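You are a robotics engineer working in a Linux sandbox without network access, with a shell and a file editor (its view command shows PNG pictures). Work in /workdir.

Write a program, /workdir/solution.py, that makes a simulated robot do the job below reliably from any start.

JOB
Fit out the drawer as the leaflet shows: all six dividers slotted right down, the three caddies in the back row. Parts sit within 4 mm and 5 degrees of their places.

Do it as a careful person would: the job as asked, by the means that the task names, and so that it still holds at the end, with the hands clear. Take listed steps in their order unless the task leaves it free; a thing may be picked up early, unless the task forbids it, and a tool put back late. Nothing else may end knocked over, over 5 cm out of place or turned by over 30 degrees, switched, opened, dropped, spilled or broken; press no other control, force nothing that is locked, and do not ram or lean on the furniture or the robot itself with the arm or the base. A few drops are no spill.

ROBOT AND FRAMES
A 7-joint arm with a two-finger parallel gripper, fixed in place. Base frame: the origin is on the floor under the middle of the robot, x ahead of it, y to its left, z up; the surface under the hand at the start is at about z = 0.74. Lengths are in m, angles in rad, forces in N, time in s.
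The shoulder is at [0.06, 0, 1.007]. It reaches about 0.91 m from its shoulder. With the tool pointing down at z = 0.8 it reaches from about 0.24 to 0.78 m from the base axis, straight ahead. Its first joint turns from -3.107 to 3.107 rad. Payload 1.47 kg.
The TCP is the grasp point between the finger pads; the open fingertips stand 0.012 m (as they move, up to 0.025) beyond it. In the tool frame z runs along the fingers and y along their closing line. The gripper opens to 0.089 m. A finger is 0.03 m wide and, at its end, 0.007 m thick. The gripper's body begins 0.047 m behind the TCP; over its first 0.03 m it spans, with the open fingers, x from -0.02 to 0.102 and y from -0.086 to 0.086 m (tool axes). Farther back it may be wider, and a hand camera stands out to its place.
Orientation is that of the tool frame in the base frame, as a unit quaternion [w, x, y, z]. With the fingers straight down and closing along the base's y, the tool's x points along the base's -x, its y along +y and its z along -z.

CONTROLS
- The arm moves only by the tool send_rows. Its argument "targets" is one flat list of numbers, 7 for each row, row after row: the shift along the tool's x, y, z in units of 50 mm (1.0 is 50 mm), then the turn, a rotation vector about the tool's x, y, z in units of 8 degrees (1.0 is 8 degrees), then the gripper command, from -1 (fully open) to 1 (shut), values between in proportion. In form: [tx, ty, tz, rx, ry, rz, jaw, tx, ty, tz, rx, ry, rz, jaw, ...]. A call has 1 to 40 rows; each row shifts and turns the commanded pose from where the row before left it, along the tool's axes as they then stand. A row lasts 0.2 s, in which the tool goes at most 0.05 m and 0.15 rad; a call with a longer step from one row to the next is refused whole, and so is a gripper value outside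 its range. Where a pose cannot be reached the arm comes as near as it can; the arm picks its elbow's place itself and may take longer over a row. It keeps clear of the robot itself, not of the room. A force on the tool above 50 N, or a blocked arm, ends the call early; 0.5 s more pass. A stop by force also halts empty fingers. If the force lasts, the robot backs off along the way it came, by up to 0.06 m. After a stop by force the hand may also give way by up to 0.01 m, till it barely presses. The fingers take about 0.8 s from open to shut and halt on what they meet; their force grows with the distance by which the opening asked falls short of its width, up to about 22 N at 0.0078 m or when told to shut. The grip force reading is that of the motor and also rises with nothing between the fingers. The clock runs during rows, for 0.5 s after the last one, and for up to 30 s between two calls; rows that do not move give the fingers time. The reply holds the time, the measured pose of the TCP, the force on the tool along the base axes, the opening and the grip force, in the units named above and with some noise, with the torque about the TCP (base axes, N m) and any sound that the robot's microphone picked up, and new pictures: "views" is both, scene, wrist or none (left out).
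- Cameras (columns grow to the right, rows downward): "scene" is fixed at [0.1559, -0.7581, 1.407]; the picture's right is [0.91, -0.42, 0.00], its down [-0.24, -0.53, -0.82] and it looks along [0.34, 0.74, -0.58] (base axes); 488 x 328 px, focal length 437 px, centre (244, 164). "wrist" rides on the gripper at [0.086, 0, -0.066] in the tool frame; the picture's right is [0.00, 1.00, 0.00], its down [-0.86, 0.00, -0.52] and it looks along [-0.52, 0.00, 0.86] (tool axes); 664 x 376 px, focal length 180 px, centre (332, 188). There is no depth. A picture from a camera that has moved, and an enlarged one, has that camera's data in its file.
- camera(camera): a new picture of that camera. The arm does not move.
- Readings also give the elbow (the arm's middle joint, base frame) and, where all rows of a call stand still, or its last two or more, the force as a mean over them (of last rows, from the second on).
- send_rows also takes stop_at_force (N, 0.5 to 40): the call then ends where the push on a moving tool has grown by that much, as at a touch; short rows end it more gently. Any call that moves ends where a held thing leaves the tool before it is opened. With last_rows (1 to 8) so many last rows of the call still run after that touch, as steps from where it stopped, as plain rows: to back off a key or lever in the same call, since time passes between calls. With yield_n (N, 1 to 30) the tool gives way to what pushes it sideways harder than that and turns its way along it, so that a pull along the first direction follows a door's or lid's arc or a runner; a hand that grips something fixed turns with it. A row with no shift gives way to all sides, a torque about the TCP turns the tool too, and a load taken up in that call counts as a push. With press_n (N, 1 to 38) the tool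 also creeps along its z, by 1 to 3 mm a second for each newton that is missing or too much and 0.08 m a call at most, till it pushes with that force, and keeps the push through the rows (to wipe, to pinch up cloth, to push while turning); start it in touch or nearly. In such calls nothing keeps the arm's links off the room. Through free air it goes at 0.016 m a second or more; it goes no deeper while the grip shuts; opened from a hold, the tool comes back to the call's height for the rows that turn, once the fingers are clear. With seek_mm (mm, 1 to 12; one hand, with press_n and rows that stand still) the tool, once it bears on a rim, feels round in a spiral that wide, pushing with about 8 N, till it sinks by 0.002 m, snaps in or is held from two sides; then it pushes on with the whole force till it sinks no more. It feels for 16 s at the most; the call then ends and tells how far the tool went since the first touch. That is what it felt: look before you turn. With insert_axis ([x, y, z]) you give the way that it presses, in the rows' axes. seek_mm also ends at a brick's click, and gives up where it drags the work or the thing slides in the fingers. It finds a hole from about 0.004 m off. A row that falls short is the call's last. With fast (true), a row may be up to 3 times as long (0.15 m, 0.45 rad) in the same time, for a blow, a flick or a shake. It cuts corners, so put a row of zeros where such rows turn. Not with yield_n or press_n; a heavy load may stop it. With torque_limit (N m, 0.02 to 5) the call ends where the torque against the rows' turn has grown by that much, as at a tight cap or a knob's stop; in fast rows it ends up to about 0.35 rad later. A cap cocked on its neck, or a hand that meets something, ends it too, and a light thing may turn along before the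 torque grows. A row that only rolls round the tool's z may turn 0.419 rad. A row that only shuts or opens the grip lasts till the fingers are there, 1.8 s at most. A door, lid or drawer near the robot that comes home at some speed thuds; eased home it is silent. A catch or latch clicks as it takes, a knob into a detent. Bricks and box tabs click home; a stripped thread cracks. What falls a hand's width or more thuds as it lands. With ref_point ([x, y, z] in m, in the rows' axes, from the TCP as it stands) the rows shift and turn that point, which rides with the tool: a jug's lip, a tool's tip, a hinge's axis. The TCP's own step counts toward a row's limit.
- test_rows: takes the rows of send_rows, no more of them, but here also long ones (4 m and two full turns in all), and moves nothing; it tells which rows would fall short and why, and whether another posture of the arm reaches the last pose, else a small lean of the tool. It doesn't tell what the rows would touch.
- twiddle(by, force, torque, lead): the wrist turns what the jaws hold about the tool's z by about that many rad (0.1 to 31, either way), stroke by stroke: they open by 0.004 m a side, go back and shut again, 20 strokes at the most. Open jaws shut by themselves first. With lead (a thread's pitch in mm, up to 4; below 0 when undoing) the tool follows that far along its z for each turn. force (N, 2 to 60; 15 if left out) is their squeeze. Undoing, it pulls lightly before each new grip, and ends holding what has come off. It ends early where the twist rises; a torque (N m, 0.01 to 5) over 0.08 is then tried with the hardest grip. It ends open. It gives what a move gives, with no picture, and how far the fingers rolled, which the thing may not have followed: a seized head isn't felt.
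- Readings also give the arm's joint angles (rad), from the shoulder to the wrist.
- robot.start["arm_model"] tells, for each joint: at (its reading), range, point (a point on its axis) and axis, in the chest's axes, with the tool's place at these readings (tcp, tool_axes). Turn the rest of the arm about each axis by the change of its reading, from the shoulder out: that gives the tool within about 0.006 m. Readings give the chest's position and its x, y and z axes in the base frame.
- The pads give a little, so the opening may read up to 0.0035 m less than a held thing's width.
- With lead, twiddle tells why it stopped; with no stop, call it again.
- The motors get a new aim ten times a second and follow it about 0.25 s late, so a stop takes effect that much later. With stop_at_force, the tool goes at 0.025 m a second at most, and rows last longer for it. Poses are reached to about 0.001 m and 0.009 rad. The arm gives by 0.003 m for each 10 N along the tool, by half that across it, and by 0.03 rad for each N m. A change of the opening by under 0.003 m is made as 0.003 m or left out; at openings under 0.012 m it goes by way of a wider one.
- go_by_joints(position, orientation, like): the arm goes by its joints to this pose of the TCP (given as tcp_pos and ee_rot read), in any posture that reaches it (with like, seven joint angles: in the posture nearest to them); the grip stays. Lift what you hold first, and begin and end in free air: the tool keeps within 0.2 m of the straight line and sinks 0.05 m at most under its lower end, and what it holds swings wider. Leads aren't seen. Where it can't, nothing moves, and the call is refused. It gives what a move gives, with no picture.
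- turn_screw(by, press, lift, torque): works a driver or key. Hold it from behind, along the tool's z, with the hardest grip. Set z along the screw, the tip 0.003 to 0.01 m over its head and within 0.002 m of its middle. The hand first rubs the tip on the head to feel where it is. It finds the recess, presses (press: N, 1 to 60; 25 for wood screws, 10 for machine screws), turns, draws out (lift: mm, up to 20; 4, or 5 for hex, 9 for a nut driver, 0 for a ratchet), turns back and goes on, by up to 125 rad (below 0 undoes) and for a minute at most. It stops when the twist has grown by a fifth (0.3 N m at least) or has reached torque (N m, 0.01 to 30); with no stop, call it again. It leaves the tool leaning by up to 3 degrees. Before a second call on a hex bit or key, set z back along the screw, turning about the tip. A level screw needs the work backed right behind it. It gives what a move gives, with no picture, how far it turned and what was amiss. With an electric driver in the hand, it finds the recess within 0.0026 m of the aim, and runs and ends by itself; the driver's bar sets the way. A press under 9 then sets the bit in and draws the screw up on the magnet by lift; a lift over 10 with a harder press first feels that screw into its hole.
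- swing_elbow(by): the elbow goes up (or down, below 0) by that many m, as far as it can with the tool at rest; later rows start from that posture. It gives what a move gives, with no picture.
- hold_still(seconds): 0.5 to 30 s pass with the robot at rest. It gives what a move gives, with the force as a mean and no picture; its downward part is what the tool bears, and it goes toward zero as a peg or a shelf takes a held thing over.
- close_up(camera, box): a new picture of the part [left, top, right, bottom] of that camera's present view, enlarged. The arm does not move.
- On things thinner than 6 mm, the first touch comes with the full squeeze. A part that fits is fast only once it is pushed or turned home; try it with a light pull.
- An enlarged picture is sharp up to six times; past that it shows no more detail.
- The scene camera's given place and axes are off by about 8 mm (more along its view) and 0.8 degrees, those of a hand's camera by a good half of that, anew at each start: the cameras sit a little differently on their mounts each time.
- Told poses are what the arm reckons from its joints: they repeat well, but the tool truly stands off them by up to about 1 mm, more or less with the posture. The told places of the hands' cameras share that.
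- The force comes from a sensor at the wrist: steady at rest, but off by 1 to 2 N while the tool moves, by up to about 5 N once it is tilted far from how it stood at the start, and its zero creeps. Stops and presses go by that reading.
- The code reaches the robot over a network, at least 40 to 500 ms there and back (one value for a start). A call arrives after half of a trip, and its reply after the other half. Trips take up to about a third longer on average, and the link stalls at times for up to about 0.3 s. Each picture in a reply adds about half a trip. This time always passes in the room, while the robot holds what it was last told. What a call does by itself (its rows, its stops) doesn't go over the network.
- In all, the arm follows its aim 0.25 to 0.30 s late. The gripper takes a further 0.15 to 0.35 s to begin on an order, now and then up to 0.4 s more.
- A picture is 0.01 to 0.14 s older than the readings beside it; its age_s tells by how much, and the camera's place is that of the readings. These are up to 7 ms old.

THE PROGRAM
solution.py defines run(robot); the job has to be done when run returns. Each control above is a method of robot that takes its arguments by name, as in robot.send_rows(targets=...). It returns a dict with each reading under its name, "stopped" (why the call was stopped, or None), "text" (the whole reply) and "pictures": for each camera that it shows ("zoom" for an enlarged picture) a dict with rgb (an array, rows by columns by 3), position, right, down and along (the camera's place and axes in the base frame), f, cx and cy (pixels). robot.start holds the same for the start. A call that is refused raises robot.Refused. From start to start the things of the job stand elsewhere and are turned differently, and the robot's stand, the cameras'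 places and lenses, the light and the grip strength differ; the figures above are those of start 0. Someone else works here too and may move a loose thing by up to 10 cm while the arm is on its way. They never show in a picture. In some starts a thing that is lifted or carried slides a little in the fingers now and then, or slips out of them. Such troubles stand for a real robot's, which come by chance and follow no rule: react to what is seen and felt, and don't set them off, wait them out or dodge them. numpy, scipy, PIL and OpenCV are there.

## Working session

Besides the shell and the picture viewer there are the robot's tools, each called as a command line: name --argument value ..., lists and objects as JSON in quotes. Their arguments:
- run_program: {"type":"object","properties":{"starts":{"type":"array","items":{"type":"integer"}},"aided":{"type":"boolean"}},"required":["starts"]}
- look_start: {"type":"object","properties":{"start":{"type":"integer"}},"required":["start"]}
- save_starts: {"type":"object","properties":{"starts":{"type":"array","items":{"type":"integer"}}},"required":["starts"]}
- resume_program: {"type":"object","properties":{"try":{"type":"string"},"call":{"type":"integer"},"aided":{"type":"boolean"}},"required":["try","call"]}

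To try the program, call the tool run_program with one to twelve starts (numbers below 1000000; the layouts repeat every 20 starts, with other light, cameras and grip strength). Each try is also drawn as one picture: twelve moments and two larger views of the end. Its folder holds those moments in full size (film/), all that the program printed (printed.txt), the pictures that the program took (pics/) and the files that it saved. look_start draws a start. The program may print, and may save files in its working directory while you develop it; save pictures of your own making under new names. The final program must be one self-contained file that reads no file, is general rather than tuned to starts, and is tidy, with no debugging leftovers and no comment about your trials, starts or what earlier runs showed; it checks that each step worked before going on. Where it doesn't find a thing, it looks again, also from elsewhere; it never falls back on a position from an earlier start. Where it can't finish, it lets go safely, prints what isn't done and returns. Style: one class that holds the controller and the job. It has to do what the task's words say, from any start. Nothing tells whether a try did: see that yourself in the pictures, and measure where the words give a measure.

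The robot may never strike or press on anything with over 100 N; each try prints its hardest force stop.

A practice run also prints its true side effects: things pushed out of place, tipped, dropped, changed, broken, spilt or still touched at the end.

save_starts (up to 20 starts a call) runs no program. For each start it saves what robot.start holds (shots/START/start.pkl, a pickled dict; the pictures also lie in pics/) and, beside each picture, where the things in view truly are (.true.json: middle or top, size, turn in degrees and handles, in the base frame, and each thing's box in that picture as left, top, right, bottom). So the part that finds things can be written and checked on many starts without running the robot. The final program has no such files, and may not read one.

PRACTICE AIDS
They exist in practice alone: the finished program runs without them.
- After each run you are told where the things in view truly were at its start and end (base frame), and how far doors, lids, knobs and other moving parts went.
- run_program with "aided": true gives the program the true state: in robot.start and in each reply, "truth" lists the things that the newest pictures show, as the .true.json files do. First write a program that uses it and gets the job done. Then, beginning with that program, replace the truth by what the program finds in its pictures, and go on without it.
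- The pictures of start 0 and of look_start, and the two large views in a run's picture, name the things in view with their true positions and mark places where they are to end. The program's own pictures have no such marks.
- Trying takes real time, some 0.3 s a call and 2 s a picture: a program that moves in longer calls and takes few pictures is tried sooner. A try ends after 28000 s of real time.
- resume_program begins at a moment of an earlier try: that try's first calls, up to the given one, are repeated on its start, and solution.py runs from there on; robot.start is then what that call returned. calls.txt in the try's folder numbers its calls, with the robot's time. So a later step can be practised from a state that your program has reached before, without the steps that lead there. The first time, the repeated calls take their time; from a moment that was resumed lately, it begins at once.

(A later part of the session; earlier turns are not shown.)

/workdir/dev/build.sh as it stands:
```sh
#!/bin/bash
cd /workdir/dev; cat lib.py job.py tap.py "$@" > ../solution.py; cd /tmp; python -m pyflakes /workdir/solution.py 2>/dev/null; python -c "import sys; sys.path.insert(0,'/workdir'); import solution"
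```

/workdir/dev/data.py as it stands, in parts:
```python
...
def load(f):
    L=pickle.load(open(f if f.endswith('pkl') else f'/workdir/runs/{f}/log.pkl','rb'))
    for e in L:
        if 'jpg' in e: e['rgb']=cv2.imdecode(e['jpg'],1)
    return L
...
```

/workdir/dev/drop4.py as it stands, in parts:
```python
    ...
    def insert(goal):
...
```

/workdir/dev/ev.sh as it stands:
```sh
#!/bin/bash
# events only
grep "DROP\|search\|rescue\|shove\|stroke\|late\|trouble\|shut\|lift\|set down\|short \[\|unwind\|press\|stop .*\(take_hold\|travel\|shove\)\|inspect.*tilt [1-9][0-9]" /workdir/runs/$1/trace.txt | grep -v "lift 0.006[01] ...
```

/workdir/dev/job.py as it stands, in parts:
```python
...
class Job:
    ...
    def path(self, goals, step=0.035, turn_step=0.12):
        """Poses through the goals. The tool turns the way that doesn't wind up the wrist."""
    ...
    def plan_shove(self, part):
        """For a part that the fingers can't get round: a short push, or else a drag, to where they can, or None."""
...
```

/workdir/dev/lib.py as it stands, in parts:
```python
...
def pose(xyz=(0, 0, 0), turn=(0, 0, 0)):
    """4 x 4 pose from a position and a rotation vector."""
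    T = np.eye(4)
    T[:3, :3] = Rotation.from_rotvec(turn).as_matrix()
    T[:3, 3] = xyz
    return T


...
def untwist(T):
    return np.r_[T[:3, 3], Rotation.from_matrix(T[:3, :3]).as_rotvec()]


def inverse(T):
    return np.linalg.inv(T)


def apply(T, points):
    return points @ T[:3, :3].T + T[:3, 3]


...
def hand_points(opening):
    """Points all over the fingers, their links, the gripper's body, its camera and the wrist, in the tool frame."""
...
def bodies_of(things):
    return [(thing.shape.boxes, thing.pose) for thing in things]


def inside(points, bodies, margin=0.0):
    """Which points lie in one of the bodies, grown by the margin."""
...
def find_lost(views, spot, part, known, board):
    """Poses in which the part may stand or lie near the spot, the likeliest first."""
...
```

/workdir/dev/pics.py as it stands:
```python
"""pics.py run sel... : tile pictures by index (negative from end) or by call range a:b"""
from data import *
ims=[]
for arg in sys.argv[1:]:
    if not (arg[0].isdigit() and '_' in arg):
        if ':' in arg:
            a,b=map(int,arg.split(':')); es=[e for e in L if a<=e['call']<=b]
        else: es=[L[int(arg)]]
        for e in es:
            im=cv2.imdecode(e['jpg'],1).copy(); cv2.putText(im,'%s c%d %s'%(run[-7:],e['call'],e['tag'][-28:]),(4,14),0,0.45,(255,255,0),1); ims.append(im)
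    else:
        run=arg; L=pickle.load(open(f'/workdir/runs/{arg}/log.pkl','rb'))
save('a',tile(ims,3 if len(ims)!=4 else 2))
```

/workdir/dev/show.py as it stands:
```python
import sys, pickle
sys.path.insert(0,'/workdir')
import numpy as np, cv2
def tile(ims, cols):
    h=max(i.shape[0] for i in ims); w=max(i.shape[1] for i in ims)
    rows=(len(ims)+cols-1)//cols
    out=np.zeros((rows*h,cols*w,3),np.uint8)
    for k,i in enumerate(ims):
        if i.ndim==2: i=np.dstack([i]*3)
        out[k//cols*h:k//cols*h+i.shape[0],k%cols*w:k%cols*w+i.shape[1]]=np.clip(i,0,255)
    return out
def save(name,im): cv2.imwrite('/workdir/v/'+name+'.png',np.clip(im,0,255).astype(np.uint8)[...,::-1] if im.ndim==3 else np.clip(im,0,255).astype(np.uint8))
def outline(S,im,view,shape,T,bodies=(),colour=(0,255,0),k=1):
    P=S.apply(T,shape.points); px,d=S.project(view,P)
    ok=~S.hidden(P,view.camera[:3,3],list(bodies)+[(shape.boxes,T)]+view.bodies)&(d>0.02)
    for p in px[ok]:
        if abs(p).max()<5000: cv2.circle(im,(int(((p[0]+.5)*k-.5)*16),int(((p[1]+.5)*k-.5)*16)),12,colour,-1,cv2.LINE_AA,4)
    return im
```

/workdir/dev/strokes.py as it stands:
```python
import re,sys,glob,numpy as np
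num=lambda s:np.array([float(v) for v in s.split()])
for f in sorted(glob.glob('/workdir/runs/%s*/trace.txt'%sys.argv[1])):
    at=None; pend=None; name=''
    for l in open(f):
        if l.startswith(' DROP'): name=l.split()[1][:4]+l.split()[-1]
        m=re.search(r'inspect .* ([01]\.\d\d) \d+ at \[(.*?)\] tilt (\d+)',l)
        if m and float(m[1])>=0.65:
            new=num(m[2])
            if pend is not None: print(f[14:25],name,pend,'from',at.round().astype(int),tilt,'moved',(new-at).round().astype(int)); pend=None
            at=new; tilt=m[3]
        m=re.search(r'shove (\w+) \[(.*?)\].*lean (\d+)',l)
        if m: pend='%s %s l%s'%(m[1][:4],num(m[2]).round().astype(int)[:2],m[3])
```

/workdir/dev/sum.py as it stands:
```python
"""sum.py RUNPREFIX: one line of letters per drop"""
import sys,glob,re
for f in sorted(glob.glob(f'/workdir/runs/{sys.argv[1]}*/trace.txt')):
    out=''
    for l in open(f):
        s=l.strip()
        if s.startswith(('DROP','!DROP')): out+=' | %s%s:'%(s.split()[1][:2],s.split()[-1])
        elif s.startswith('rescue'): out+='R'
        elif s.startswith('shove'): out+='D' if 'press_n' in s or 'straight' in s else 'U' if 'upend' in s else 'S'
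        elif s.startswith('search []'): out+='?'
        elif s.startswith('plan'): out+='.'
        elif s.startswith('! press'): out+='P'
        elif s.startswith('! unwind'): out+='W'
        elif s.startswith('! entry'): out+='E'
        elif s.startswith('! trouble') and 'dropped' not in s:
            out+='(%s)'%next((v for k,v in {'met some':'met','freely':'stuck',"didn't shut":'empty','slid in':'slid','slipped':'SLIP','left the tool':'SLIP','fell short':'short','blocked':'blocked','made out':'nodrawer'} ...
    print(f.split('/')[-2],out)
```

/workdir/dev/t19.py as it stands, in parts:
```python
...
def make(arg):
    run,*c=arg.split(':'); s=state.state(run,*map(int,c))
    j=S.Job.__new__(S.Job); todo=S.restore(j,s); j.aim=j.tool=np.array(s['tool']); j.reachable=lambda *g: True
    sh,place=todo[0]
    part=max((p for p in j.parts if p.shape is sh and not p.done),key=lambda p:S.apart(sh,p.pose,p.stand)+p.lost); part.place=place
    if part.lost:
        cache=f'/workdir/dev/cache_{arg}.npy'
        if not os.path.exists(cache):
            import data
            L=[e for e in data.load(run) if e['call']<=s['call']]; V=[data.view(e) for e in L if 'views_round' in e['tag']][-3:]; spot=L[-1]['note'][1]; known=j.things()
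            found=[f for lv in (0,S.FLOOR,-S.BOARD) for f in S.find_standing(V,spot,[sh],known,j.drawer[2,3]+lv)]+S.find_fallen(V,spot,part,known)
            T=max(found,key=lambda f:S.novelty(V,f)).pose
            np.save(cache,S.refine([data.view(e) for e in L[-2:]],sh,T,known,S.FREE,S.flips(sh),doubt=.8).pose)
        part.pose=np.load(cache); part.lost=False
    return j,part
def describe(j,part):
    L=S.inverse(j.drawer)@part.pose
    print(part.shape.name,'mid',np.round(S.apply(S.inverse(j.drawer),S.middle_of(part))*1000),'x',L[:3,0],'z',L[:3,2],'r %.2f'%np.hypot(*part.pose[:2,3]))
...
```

run_program --starts '[1,7,10,12]' --aided true

```text
start 1: the program ran to its end; ended at 1538 s after 755 calls; force stops 0; side effects: none; picture: runs/047_start1/film.png
truly, at the start (base frame, m): long divider middle [0.267, 0.511, 0.777], turned 45.0 degrees; long divider middle [0.295, 0.483, 0.777], turned 45.0 degrees; full-width divider middle [0.323, 0.454, 0.777], turned 45.0 degrees; middle divider middle [0.59, 0.188, 0.777], turned 45.0 degrees; short divider middle [0.562, 0.11, 0.777], turned 45.0 degrees; short divider middle [0.668, 0.216, 0.777], turned 45.0 degrees; oak caddy middle [0.575, 0.039, 0.788], turned 45.0 degrees; oak caddy middle [0.657, 0.122, 0.788], turned 45.0 degrees; oak caddy middle [0.738, 0.204, 0.788], turned 45.0 degrees; grooved drawer middle [0.451, 0.318, 0.788], turned -45.0 degrees; parts board middle [0.467, 0.311, 0.751], turned -45.0 degrees
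truly, at the end (base frame, m): long divider middle [0.498, 0.298, 0.783], turned 45.0 degrees; long divider middle [0.431, 0.364, 0.783], turned 45.0 degrees; full-width divider middle [0.505, 0.372, 0.783], turned -45.0 degrees; middle divider middle [0.432, 0.363, 0.783], turned -45.0 degrees; short divider middle [0.358, 0.355, 0.783], turned -45.0 degrees; short divider middle [0.668, 0.281, 0.752], turned 46.0 degrees; oak caddy middle [0.575, 0.04, 0.788], turned 45.0 degrees; oak caddy middle [0.32, 0.509, 0.788], turned -45.0 degrees; oak caddy middle [0.27, 0.455, 0.788], turned 135.0 degrees; grooved drawer middle [0.451, 0.318, 0.788], turned -45.0 degrees; parts board middle [0.467, 0.311, 0.751], turned -45.0 degrees; drawer leaflet middle [0.833, 0.504, 0.873], turned -48.0 degrees; orange t-shirt middle [0.789, 0.018, 0.759], its own corners (two of the hem, then the upper outer ends) [[0.807, 0.101, 0.742], [0.828, 0.107, 0.742], [0.851, 0.009, 0.741], [0.868, 0.029, 0.742]], the middle of its top edge [0.729, -0.057, 0.761], 23% lying open
Stopped: the fingers can't get at the short divider. Not put in: short divider, caddy, caddy, caddy.
! end: calls 755 pics 200 time 1537.7 cpu 363

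start 7: the program ran to its end; ended at 1749 s after 705 calls; force stops 0; side effects: none; picture: runs/047_start7/film.png
truly, at the start (base frame, m): long divider middle [0.337, 0.511, 0.777], turned 45.0 degrees; long divider middle [0.366, 0.483, 0.777], turned 45.0 degrees; full-width divider middle [0.394, 0.454, 0.777], turned 45.0 degrees; middle divider middle [0.661, 0.188, 0.777], turned 45.0 degrees; short divider middle [0.632, 0.11, 0.777], turned 45.0 degrees; short divider middle [0.738, 0.216, 0.777], turned 45.0 degrees; oak caddy middle [0.645, 0.04, 0.788], turned 45.0 degrees; oak caddy middle [0.727, 0.122, 0.788], turned 45.0 degrees; oak caddy middle [0.809, 0.204, 0.788], turned 45.0 degrees; grooved drawer middle [0.522, 0.318, 0.788], turned -45.0 degrees; parts board middle [0.537, 0.311, 0.751], turned -45.0 degrees
truly, at the end (base frame, m): long divider middle [0.569, 0.297, 0.783], turned 45.0 degrees; long divider middle [0.502, 0.363, 0.783], turned -135.0 degrees; full-width divider middle [0.577, 0.371, 0.783], turned -45.0 degrees; middle divider middle [0.503, 0.363, 0.783], turned -45.0 degrees; short divider middle [0.429, 0.355, 0.783], turned -45.0 degrees; short divider middle [0.738, 0.28, 0.752], turned 45.0 degrees; oak caddy middle [0.645, 0.04, 0.788], turned 45.0 degrees; oak caddy middle [0.391, 0.509, 0.788], turned -45.0 degrees; oak caddy middle [0.503, 0.364, 0.85], turned -135.0 degrees; grooved drawer middle [0.522, 0.317, 0.788], turned -45.0 degrees; parts board middle [0.537, 0.311, 0.751], turned -45.0 degrees; drawer leaflet middle [0.846, 0.59, 0.873], turned -42.0 degrees; orange t-shirt middle [0.86, 0.018, 0.759], its own corners (two of the hem, then the upper outer ends) [[0.877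, 0.101, 0.742], [0.899, 0.107, 0.742], [0.921, 0.009, 0.741], [0.938, 0.029, 0.742]], the middle of its top edge [0.8, -0.057, 0.761], 23% lying open
Stopped: the fingers can't get at the short divider. Not put in: short divider, caddy, caddy, caddy.
! end: calls 705 pics 204 time 1749.1 cpu 461

start 10: the program ran to its end; ended at 760 s after 240 calls; force stops 0; side effects: none; picture: runs/047_start10/film.png
truly, at the start (base frame, m): long divider middle [0.231, 0.617, 0.777], turned 45.0 degrees; long divider middle [0.26, 0.589, 0.777], turned 45.0 degrees; full-width divider middle [0.288, 0.56, 0.777], turned 45.0 degrees; middle divider middle [0.555, 0.294, 0.777], turned 45.0 degrees; short divider middle [0.526, 0.216, 0.777], turned 45.0 degrees; short divider middle [0.632, 0.322, 0.777], turned 45.0 degrees; oak caddy middle [0.539, 0.146, 0.788], turned 45.0 degrees; oak caddy middle [0.621, 0.228, 0.788], turned 45.0 degrees; oak caddy middle [0.703, 0.31, 0.788], turned 45.0 degrees; grooved drawer middle [0.416, 0.424, 0.788], turned -45.0 degrees
truly, at the end (base frame, m): long divider middle [0.359, 0.495, 0.789], turned 40.0 degrees; long divider middle [0.396, 0.47, 0.783], turned -135.0 degrees; full-width divider middle [0.546, 0.349, 0.843], turned -135.0 degrees; middle divider middle [0.555, 0.294, 0.777], turned 45.0 degrees; short divider middle [0.526, 0.216, 0.777], turned 45.0 degrees; oak caddy middle [0.539, 0.146, 0.788], turned 45.0 degrees; oak caddy middle [0.621, 0.228, 0.788], turned 45.0 degrees; grooved drawer middle [0.416, 0.424, 0.788], turned -45.0 degrees; parts board middle [0.431, 0.417, 0.751], turned -45.0 degrees; orange t-shirt middle [0.136, 0.741, 0.757], its own corners (two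 of the hem, then the upper outer ends) [[0.077, 0.624, 0.742], [0.027, 0.617, 0.742], [0.054, 0.762, 0.741], [0.033, 0.743, 0.741]], the middle of its top edge [0.23, 0.806, 0.742], 25% lying open; drawer leaflet middle [0.685, 0.643, 0.873], turned -46.0 degrees
Stopped: the fingers can't get at the long divider. Not put in: long divider, full-width divider, middle divider, short divider, short divider, caddy, caddy, caddy.
! end: calls 240 pics 75 time 759.3 cpu 292

start 12: the program ran to its end; ended at 550 s after 205 calls; force stops 0; side effects: none; picture: runs/047_start12/film.png
truly, at the start (base frame, m): long divider middle [0.231, 0.476, 0.777], turned 45.0 degrees; long divider middle [0.26, 0.447, 0.777], turned 45.0 degrees; full-width divider middle [0.288, 0.419, 0.777], turned 45.0 degrees; middle divider middle [0.555, 0.153, 0.777], turned 45.0 degrees; short divider middle [0.526, 0.075, 0.777], turned 45.0 degrees; short divider middle [0.632, 0.181, 0.777], turned 45.0 degrees; oak caddy middle [0.539, 0.004, 0.788], turned 45.0 degrees; oak caddy middle [0.621, 0.086, 0.788], turned 45.0 degrees; oak caddy middle [0.703, 0.168, 0.788], turned 45.0 degrees; grooved drawer middle [0.416, 0.282, 0.788], turned -45.0 degrees; parts board middle [0.431, 0.276, 0.751], turned -45.0 degrees; orange t-shirt middle [0.754, -0.017, 0.759], its own corners (two of the hem, then the upper outer ends) [[0.771, 0.066, 0.742], [0.793, 0.072, 0.742], [0.815, -0.026, 0.741], [0.832, -0.006, 0.742]], the middle of its top edge [0.693, -0.092, 0.761], 23% lying open
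truly, at the end (base frame, m): long divider middle [0.298, 0.413, 0.776], turned 45.0 degrees; long divider middle [0.396, 0.329, 0.783], turned -135.0 degrees; full-width divider middle [0.287, 0.42, 0.777], turned 45.0 degrees; middle divider middle [0.555, 0.153, 0.777], turned 45.0 degrees; short divider middle [0.526, 0.075, 0.777], turned 45.0 degrees; short divider middle [0.632, 0.181, 0.777], turned 45.0 degrees; oak caddy middle [0.539, 0.004, 0.788], turned 45.0 degrees; oak caddy middle [0.621, 0.086, 0.788], turned 45.0 degrees; oak caddy middle [0.703, 0.168, 0.788], turned 45.0 degrees; orange t-shirt middle [0.754, -0.017, 0.759], its own corners (two of the hem, then the upper outer ends) [[0.771, 0.066, 0.742], [0.793, 0.072, 0.742], [0.815, -0.026, 0.741], [0.832, -0.006, 0.742]], the middle of its top edge [0.693, -0.092, 0.761], 23% lying open; grooved drawer middle [0.416, 0.282, 0.788], turned -45.0 degrees; parts board middle [0.431, 0.276, 0.751], turned -45.0 degrees; drawer leaflet middle [0.774, 0.494, 0.873], turned -35.0 degrees
Stopped: the long divider is nowhere to be seen. Not put in: long divider, full-width divider, middle divider, short divider, short divider, caddy, caddy, caddy.
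! end: calls 205 pics 77 time 550.0 cpu 280
```

```bash
cd /workdir; python dev/sum.py 047; python dev/strokes.py 047 | sed 's/  */ /g; s/047_start//'; bash dev/ev.sh 047_start12 1 100 | tail -28; bash dev/ev.sh 047_start10 1 100 | tail -22
```

```text
047_start1 . | lo39:R.. | lo109:.(SLIP)..(SLIP)RR. | fu233:R.. | mi325:R. | mi364:SR(short)W.. | sh487:SRWR. | sh563:.. | sh616:RR. | sh673:SSRR
047_start10 . | lo39:R.. | lo109:DDDDDDR
047_start12 . | lo39:SR.. | lo136:S?????
047_start7 . | lo39:SR.. | lo127:S?R.. | fu230:S(short)WRR.. | mi342:RR. | mi399:SR.. | sh486:U?R(short)W. | sh553:SR.. | sh640:RRS
1/ midd364 stop [70 0] l0 from [ -11 -165 1] 8 moved [76 -8 0]
1/ shor487 stop [-50 0] l0 from [-102 -191 17] 90 moved [-41 -2 -4]
1/ shor673 stop [90 0] l0 from [ 36 -193 12] 48 moved [3 1 0]
1/ shor673 stop [90 0] l0 from [ 39 -192 13] 47 moved [ 69 -15 -10]
10 long109 pres [ 7 -7] l0 from [ -2 129 39] 89 moved [ 2 -4 0]
10 long109 pres [-7 -7] l0 from [ 0 126 39] 89 moved [-6 -7 1]
10 long109 pres [-10 0] l0 from [ -6 118 40] 88 moved [-2 0 0]
10 long109 pres [10 0] l0 from [ -7 118 40] 88 moved [4 1 0]
10 long109 pres [-10 0] l0 from [ -3 119 39] 88 moved [-5 0 1]
10 long109 pres [10 0] l0 from [ -8 119 40] 88 moved [2 0 0]
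12 long39 stop [35 0] l0 from [ -4 171 0] 0 moved [50 0 0]
7/ long39 stop [50 0] l0 from [ -9 162 0] 0 moved [65 2 0]
7/ long127 stop [-35 0] l15 from [ -9 169 1] 17 moved [-47 3 3]
7/ full230 stop [35 0] l45 from [ 10 215 17] 90 moved [41 -3 -2]
7/ midd399 stop [70 0] l0 from [ -6 -162 0] 8 moved [ 76 -13 1]
7/ shor553 stop [-35 0] l0 from [ -81 -191 12] 43 moved [-48 -3 -10]
7/ shor640 stop [90 0] l0 from [ 34 -191 12] 46 moved [ 73 -16 -8]
 DROP long d 39
 search ['0.85 355 0.74', '0.84 352 0.73', '0.84 352 0.73', '0.86 406 0.69', '0.86 409 0.69']
 search ['0.84 292 0.85', '0.84 298 0.84', '0.83 314 0.81', '0.84 316 0.80', '0.84 316 0.80']
 shove stop_at_force [35. -0. -0.] tip [-145.97 166.61 39.65] y [-0. -1. 0.] lean 0 to [ 30.48 170.61 0.56] 0
 stroke [0.1, 0.1, -0.3] [-0.19 -0.17 -0.08]
 search ['0.77 287 0.66', '0.77 285 0.66', '0.77 289 0.66', '0.77 283 0.66', '0.77 283 0.66']
 rescue cost 36 rest tilt 0 [ 20. -144. 66.] w 6 open 0.014 tilts [0, 0] tcp [-108. 0. 46.5] z [ 0. 0. -1.]
 shut 0.0061 [0.1, 0.2, 0.1]
 set down [ 0.37 -0.35 -0.49] 0.0061 [0.0, 0.6, 0.9]
 DROP long d 136
 search ['0.90 372 0.61', '0.71 124 0.42', '0.87 76 0.36', '0.77 181 0.22']
 inspect 0.94 224 at [-10.69 164.08 0.42] tilt 22
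 shove stop_at_force [35. -0. -0.] tip [-152.16 166.19 39.13] y [ 0. 1. -0.] lean 15 to [ 25.31 152.41 1.62] 37
 stroke [0.5, -0.4, 0.2] [-0.37 -0.4 0.32]
 search ['0.72 131 0.49', '0.85 212 0.46', '0.79 163 0.38', '0.78 165 0.38', '0.77 152 0.38']
 inspect 0.53 92 at [ 8.11 191.39 55.32] tilt 172
 search []
 search []
 search []
 search ['0.76 104 -0.04']
 inspect 0.17 43 at [-32. 179.64 52.73] tilt 142
 search []
 search []
 search ['0.71 233 1.19', '0.71 233 1.19', '0.71 233 1.19', '0.71 232 1.19', '0.71 232 1.19']
 inspect 0.76 225 at [ -5.54 118.45 39.52] tilt 88
 shove press_n [-10. 0. 0.01] tip [-8.06 90.59 48.5 ] y [ 1. -0.1 -0. ] lean 0 to [-12.03 118.59 40.3 ] 90
 stroke [3.0, 2.9, 4.0] [ 3.42 -0.36 -2.24]
 search ['0.75 274 1.22', '0.75 274 1.22', '0.75 272 1.22', '0.74 270 1.22', '0.74 270 1.22']
 inspect 0.84 250 at [ -7.32 118.28 39.77] tilt 88
 shove press_n [10. -0. -0.01] tip [-9.82 90.41 48.63] y [ 1. -0.1 -0. ] lean 0 to [ -0.25 118.39 39.01] 90
 stroke [-0.4, -0.2, 2.6] [ 0.26 1. -5.71]
 search ['0.72 237 1.21', '0.72 237 1.21', '0.72 237 1.21', '0.71 234 1.21', '0.71 234 1.21']
 inspect 0.82 247 at [ -2.97 118.97 39.32] tilt 88
 shove press_n [-10. 0. 0.01] tip [-5.47 91.11 48.21] y [ 1. -0.1 -0. ] lean 0 to [-10.52 119.1 40.21] 90
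 stroke [2.8, 2.8, 4.8] [ 2.59 0.02 -2.7 ]
 search ['0.70 221 1.15', '0.69 220 1.15', '0.69 220 1.15', '0.69 218 1.15', '0.69 218 1.15']
 inspect 0.77 232 at [ -7.59 118.81 39.83] tilt 88
 shove press_n [10. -0. -0.01] tip [-10.04 90.95 48.73] y [ 1. -0.1 -0. ] lean 0 to [ -0.25 118.92 39.01] 90
 stroke [0.2, 0.3, 0.8] [-0.26 0.5 -6.34]
 search ['0.69 206 1.17', '0.68 205 1.16', '0.68 203 1.16', '0.68 203 1.16', '0.68 199 1.15']
 inspect 0.83 250 at [ -5.4 118.74 39.59] tilt 88
 rescue cost -7 rest tilt 0 [ 20. -144. 66.] w 6 open 0.014 tilts [1, 0] tcp [ 0. 0. 46.5] z [ 0. 0. -1.]
 shut 0.0061 [0.1, 0.4, 0.3]
 set down [ 0.26 -0.36 -0.64] 0.0061 [-0.3, 0.3, 0.8]
 inspect 0.84 254 at [ -5.36 118.96 39.71] tilt 88
```

```bash
cd /workdir/dev; python pics.py 047_start12 152:170 047_start10 -8 -7 -2 -1 047_start1 -1
```

```text
(no output)
```

View /workdir/v/a.png

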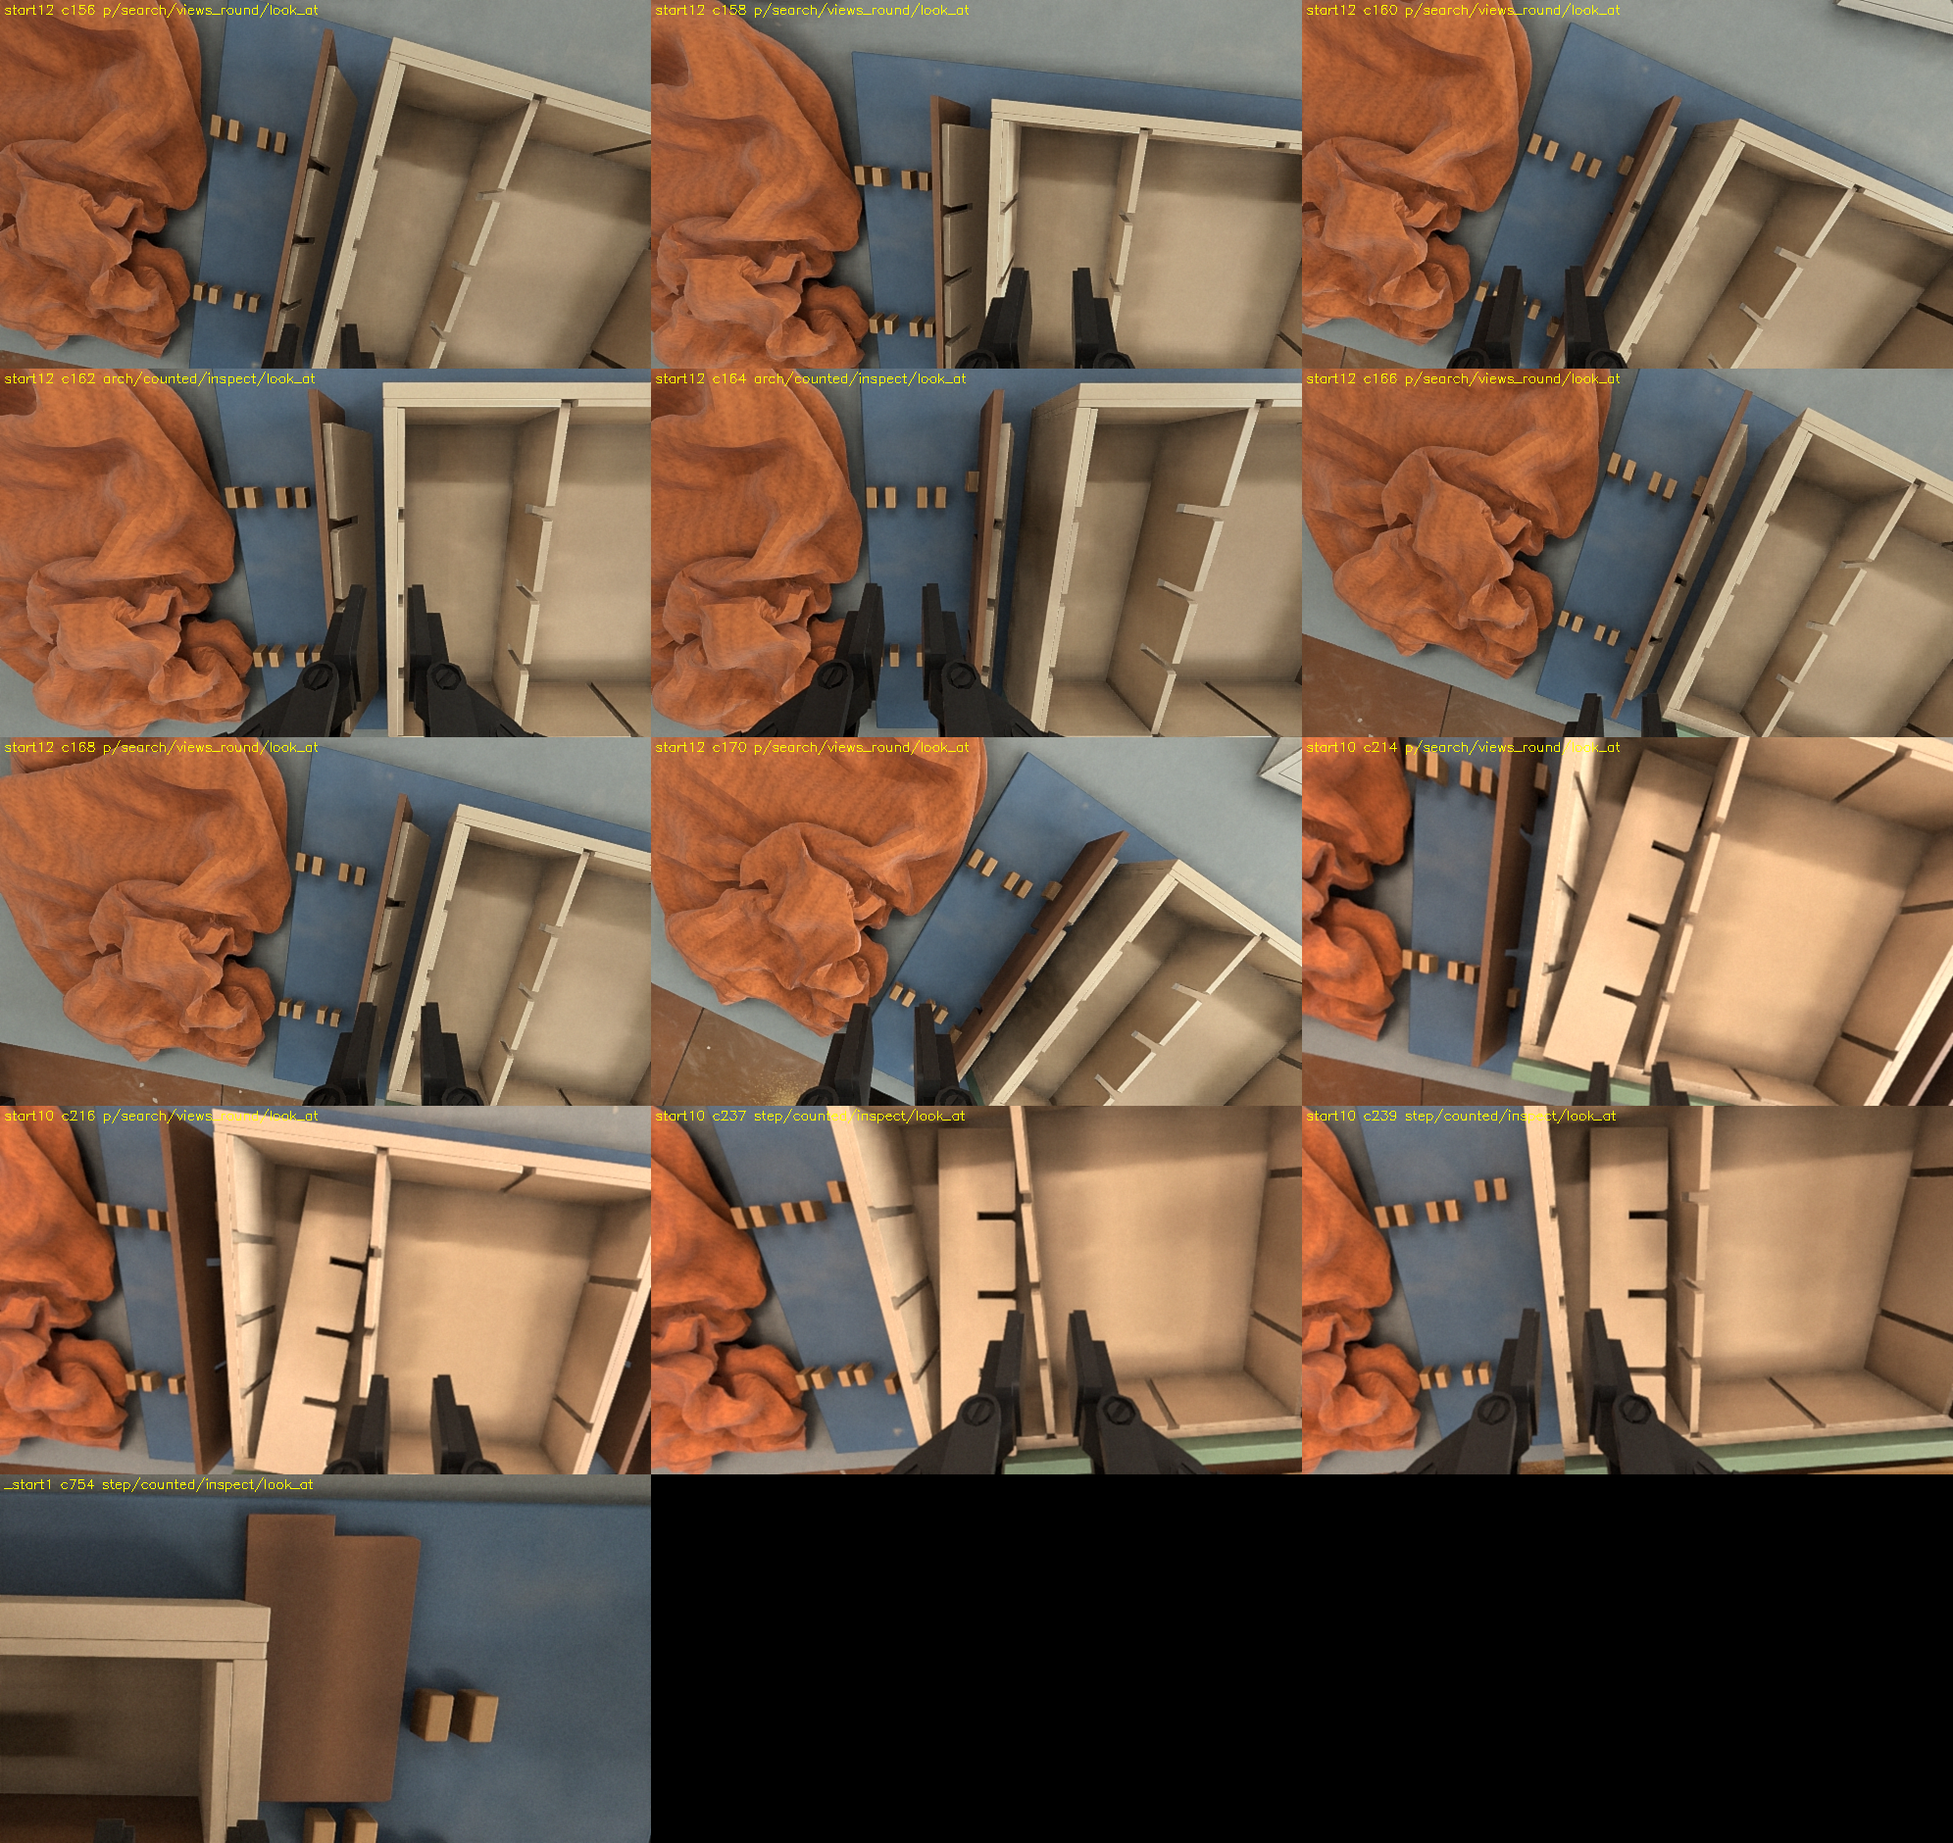

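```bash
cd /workdir/dev; export OMP_NUM_THREADS=1 OPENBLAS_NUM_THREADS=1; cat t25.py; python - <<'EOF'
from data import *
L=pickle.load(open('/workdir/runs/047_start12/log.pkl','rb'))
for e in L:
    if 130<e['call']<185 and e['parts'][2][1] is not None: print(e['call'],S.untwist(S.inverse(e['drawer'])@e['parts'][2][1])*1000,[(t['name'][:4],np.round(S.apply(S.inverse(e['drawer']),np.array(t['centre']))*1000).tolist(),t.get('tilt')) for t in e['truth'] if t['name'][:4] in('full','long') and S.apply(S.inverse(e['drawer']),np.array(t['centre']))[1]>0.1])
EOF
```

```text
from t22 import *
for i in sys.argv[1:]:
    if '_' in i:
        import t19; j,part=t19.make(i); S.trace=lambda *a:0
    else:
        j,part=make(int(i))
        while r:=j.plan_room(part): r[0].pose=r[2].settled
    print(i,describe(j,part),'drags',len(j.drags(part,np.eye(4))),bool(j.first_stroke(part,j.drags(part,np.eye(4)))))
    for ax in (0,1):
        for s in (1,-1):
            tr=list(j.slides(part,s*j.board[:3,ax])); out=''
            for n in (2,3,4,5,7,10,14,19,25,32,40,50):
                if n<len(tr):
                    with j.supposing(part,tr[n]): out+='Y' if next(j.rescues(part),None) else '-'
            print('   ','xy'[ax],s,len(tr)*3,'rise %.0f'%((tr[-1]-tr[0])[2,3]*1000),out)
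131 [  -12.02   186.9     -0.16     1.85     3.12 -3141.41] [('long', [-13.0, 267.0, 28.0], 0), ('full', [-12.0, 187.0, 28.0], 0)]
134 [  -12.02   186.9     -0.16     1.85     3.12 -3141.41] [('long', [-13.0, 267.0, 137.0], 0), ('full', [-12.0, 187.0, 28.0], 0)]
139 [  -12.02   186.9     -0.16     1.85     3.12 -3141.41] [('long', [-11.0, 174.0, 27.0], 22), ('full', [-12.0, 188.0, 28.0], 5)]
141 [  -12.02   186.9     -0.16     1.85     3.12 -3141.41] [('long', [-11.0, 174.0, 27.0], 22), ('full', [-12.0, 188.0, 28.0], 5)]
143 [  -12.02   186.9     -0.16     1.85     3.12 -3141.41] [('long', [-11.0, 174.0, 27.0], 22), ('full', [-12.0, 188.0, 28.0], 5)]
145 [  -12.17   187.01    -0.21     3.8      3.85 -3141.49] [('long', [-11.0, 174.0, 27.0], 22), ('full', [-13.0, 188.0, 28.0], 5)]
147 [  -12.17   187.01    -0.21     3.8      3.85 -3141.49] [('long', [-11.0, 174.0, 27.0], 22), ('full', [-13.0, 188.0, 28.0], 5)]
156 [  -12.45   187.05    -0.4      2.52     3.69 -3140.58] [('long', [-10.0, 175.0, 27.0], 21), ('full', [-13.0, 188.0, 28.0], 5)]
158 [  -12.45   187.05    -0.4      2.52     3.69 -3140.58] [('long', [-10.0, 175.0, 27.0], 21), ('full', [-13.0, 188.0, 28.0], 5)]
160 [  -12.45   187.05    -0.4      2.52     3.69 -3140.58] [('long', [-10.0, 175.0, 27.0], 21), ('full', [-13.0, 188.0, 28.0], 5)]
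162 [ -11.93  187.     -0.32   -1.44   -2.82 3141.35] [('long', [-10.0, 175.0, 27.0], 21), ('full', [-12.0, 188.0, 28.0], 5)]
164 [ -11.93  187.     -0.32   -1.44   -2.82 3141.35] [('long', [-10.0, 175.0, 27.0], 21), ('full', [-12.0, 188.0, 28.0], 5)]
166 [ -12.2   187.26    0.62   -1.87   -3.82 3141.26] [('long', [-10.0, 176.0, 28.0], 21), ('full', [-13.0, 188.0, 29.0], 5)]
168 [ -12.2   187.26    0.62   -1.87   -3.82 3141.26] [('long', [-10.0, 176.0, 28.0], 21), ('full', [-13.0, 188.0, 29.0], 5)]
170 [ -12.2   187.26    0.62   -1.87   -3.82 3141.26] [('long', [-10.0, 176.0, 28.0], 21), ('full', [-13.0, 188.0, 29.0], 5)]
172 [  -11.54   185.3     -1.06     4.86     7.18 -3141.1 ] [('long', [-10.0, 175.0, 27.0], 21), ('full', [-12.0, 188.0, 28.0], 5)]
174 [  -11.54   185.3     -1.06     4.86     7.18 -3141.1 ] [('long', [-10.0, 175.0, 27.0], 21), ('full', [-12.0, 188.0, 28.0], 5)]
176 [  -11.54   185.3     -1.06     4.86     7.18 -3141.1 ] [('long', [-10.0, 175.0, 27.0], 21), ('full', [-12.0, 188.0, 28.0], 5)]
178 [  -11.4    185.77    -0.77     4.41    15.87 -3139.7 ] [('long', [-10.0, 176.0, 27.0], 21), ('full', [-13.0, 188.0, 28.0], 5)]
180 [  -11.4    185.77    -0.77     4.41    15.87 -3139.7 ] [('long', [-10.0, 176.0, 27.0], 21), ('full', [-13.0, 188.0, 28.0], 5)]
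182 [  -11.4    185.77    -0.77     4.41    15.87 -3139.7 ] [('long', [-10.0, 176.0, 27.0], 21), ('full', [-13.0, 188.0, 28.0], 5)]
184 [ -11.48  185.55   -1.1    -3.73  -15.27 3139.93] [('long', [-10.0, 175.0, 27.0], 21), ('full', [-13.0, 188.0, 28.0], 5)]
```

```bash
cd /workdir/dev; export OMP_NUM_THREADS=1 OPENBLAS_NUM_THREADS=1; ./build.sh; cat > /tmp/d.py <<'EOF'
import sys; sys.path.insert(0,'/workdir/dev')
from t19 import *
np.set_printoptions(precision=1,suppress=True,linewidth=170)
import pickle
L=[e for e in pickle.load(open('/workdir/runs/047_start12/log.pkl','rb'))]
j,part=make('047_start12:147'); describe(j,part)
st=j.plan_shove(part)
P=S.apply(S.pose(0.015*j.board[:3,0])@st.start,S.hand_points(0)); m=S.inside(P,S.bodies_of([part]),-1.7*S.MM)
print(S.apply(S.inverse(j.drawer),P[m])*1000, S.hand_points(0)[m]*1000)
EOF
python /tmp/d.py; sed -n 148,156p ../runs/047_start12/calls.txt; grep -n -B3 -A3 "152.16" ../runs/047_start12/trace.txt
```

```text
148 334.4 s send_rows
149 340.8 s send_rows
150 344.0 s send_rows
151 347.4 s send_rows
152 348.2 s send_rows
153 349.6 s send_rows
154 350.8 s send_rows
155 357.0 s send_rows
156 357.1 s close_up
83-  joints [-0.57 -0.31  1.73  2.29  0.38  0.58  0.12]
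84-  inspect [-0.15 -0.38 -0.17 -6.44 -0.   -0.36] 0.94 224 at [-10.69 164.08   0.42] tilt 22
85-  home? [ 10.79 232.05  10.8 ]
86:  shove stop_at_force [35. -0. -0.] tip [-152.16  166.19   39.13] y [ 0.  1. -0.] lean 15 to [ 25.31 152.41   1.62] 37
87-    stroke [0.5, -0.4, 0.2] [-0.37 -0.4   0.32]
88-    drawer [-0.45  0.15  0.02  0.4  -0.32 -0.13] 0.95 584 [0.11 0.11 0.25]
89-  search ['0.72 131 0.49', '0.85 212 0.46', '0.79 163 0.38', '0.78 165 0.38', '0.77 152 0.38']Traceback (most recent call last):
  File "/tmp/d.py", line 6, in <module>
    j,part=make('047_start12:147'); describe(j,part)
           ~~~~^^^^^^^^^^^^^^^^^^^
  File "/workdir/dev/t19.py", line 17, in make
    found=[f for lv in (0,S.FLOOR,-S.BOARD) for f in S.find_standing(V,spot,[sh],known,j.drawer[2,3]+lv)]+S.find_fallen(V,spot,part,known)
                                                                                                          ^^^^^^^^^^^^^
AttributeError: module 'solution' has no attribute 'find_fallen'
```

```bash
cd /workdir/dev; export OMP_NUM_THREADS=1 OPENBLAS_NUM_THREADS=1; python - <<'EOF'
t=open('t19.py').read()
a=t.index("            found=[f for lv"); b=t.index("            np.save(cache")
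t=t[:a]+"            T=S.find_lost(V,spot,part,known,j.board)[0].pose\n"+t[b:]
open('t19.py','w').write(t)
EOF
python /tmp/d.py
```

```text
long divider mid [-10. 174.  27.] x [1. 0. 0.] z [-0.    0.37  0.93] r 0.51
        shove stop_at_force [35. -0. -0.] tip [-151.93  166.27   39.21] y [ 0.  1. -0.] lean 15 to [ 25.3  152.38   1.85] 37
[[-120.38  179.79   43.09]
 [-120.38  179.79   43.09]
 [-120.38  179.79   43.09]] [[-15.   13.5  16.5]
 [-15.   13.5  16.5]
 [-15.   13.5  16.5]]
```

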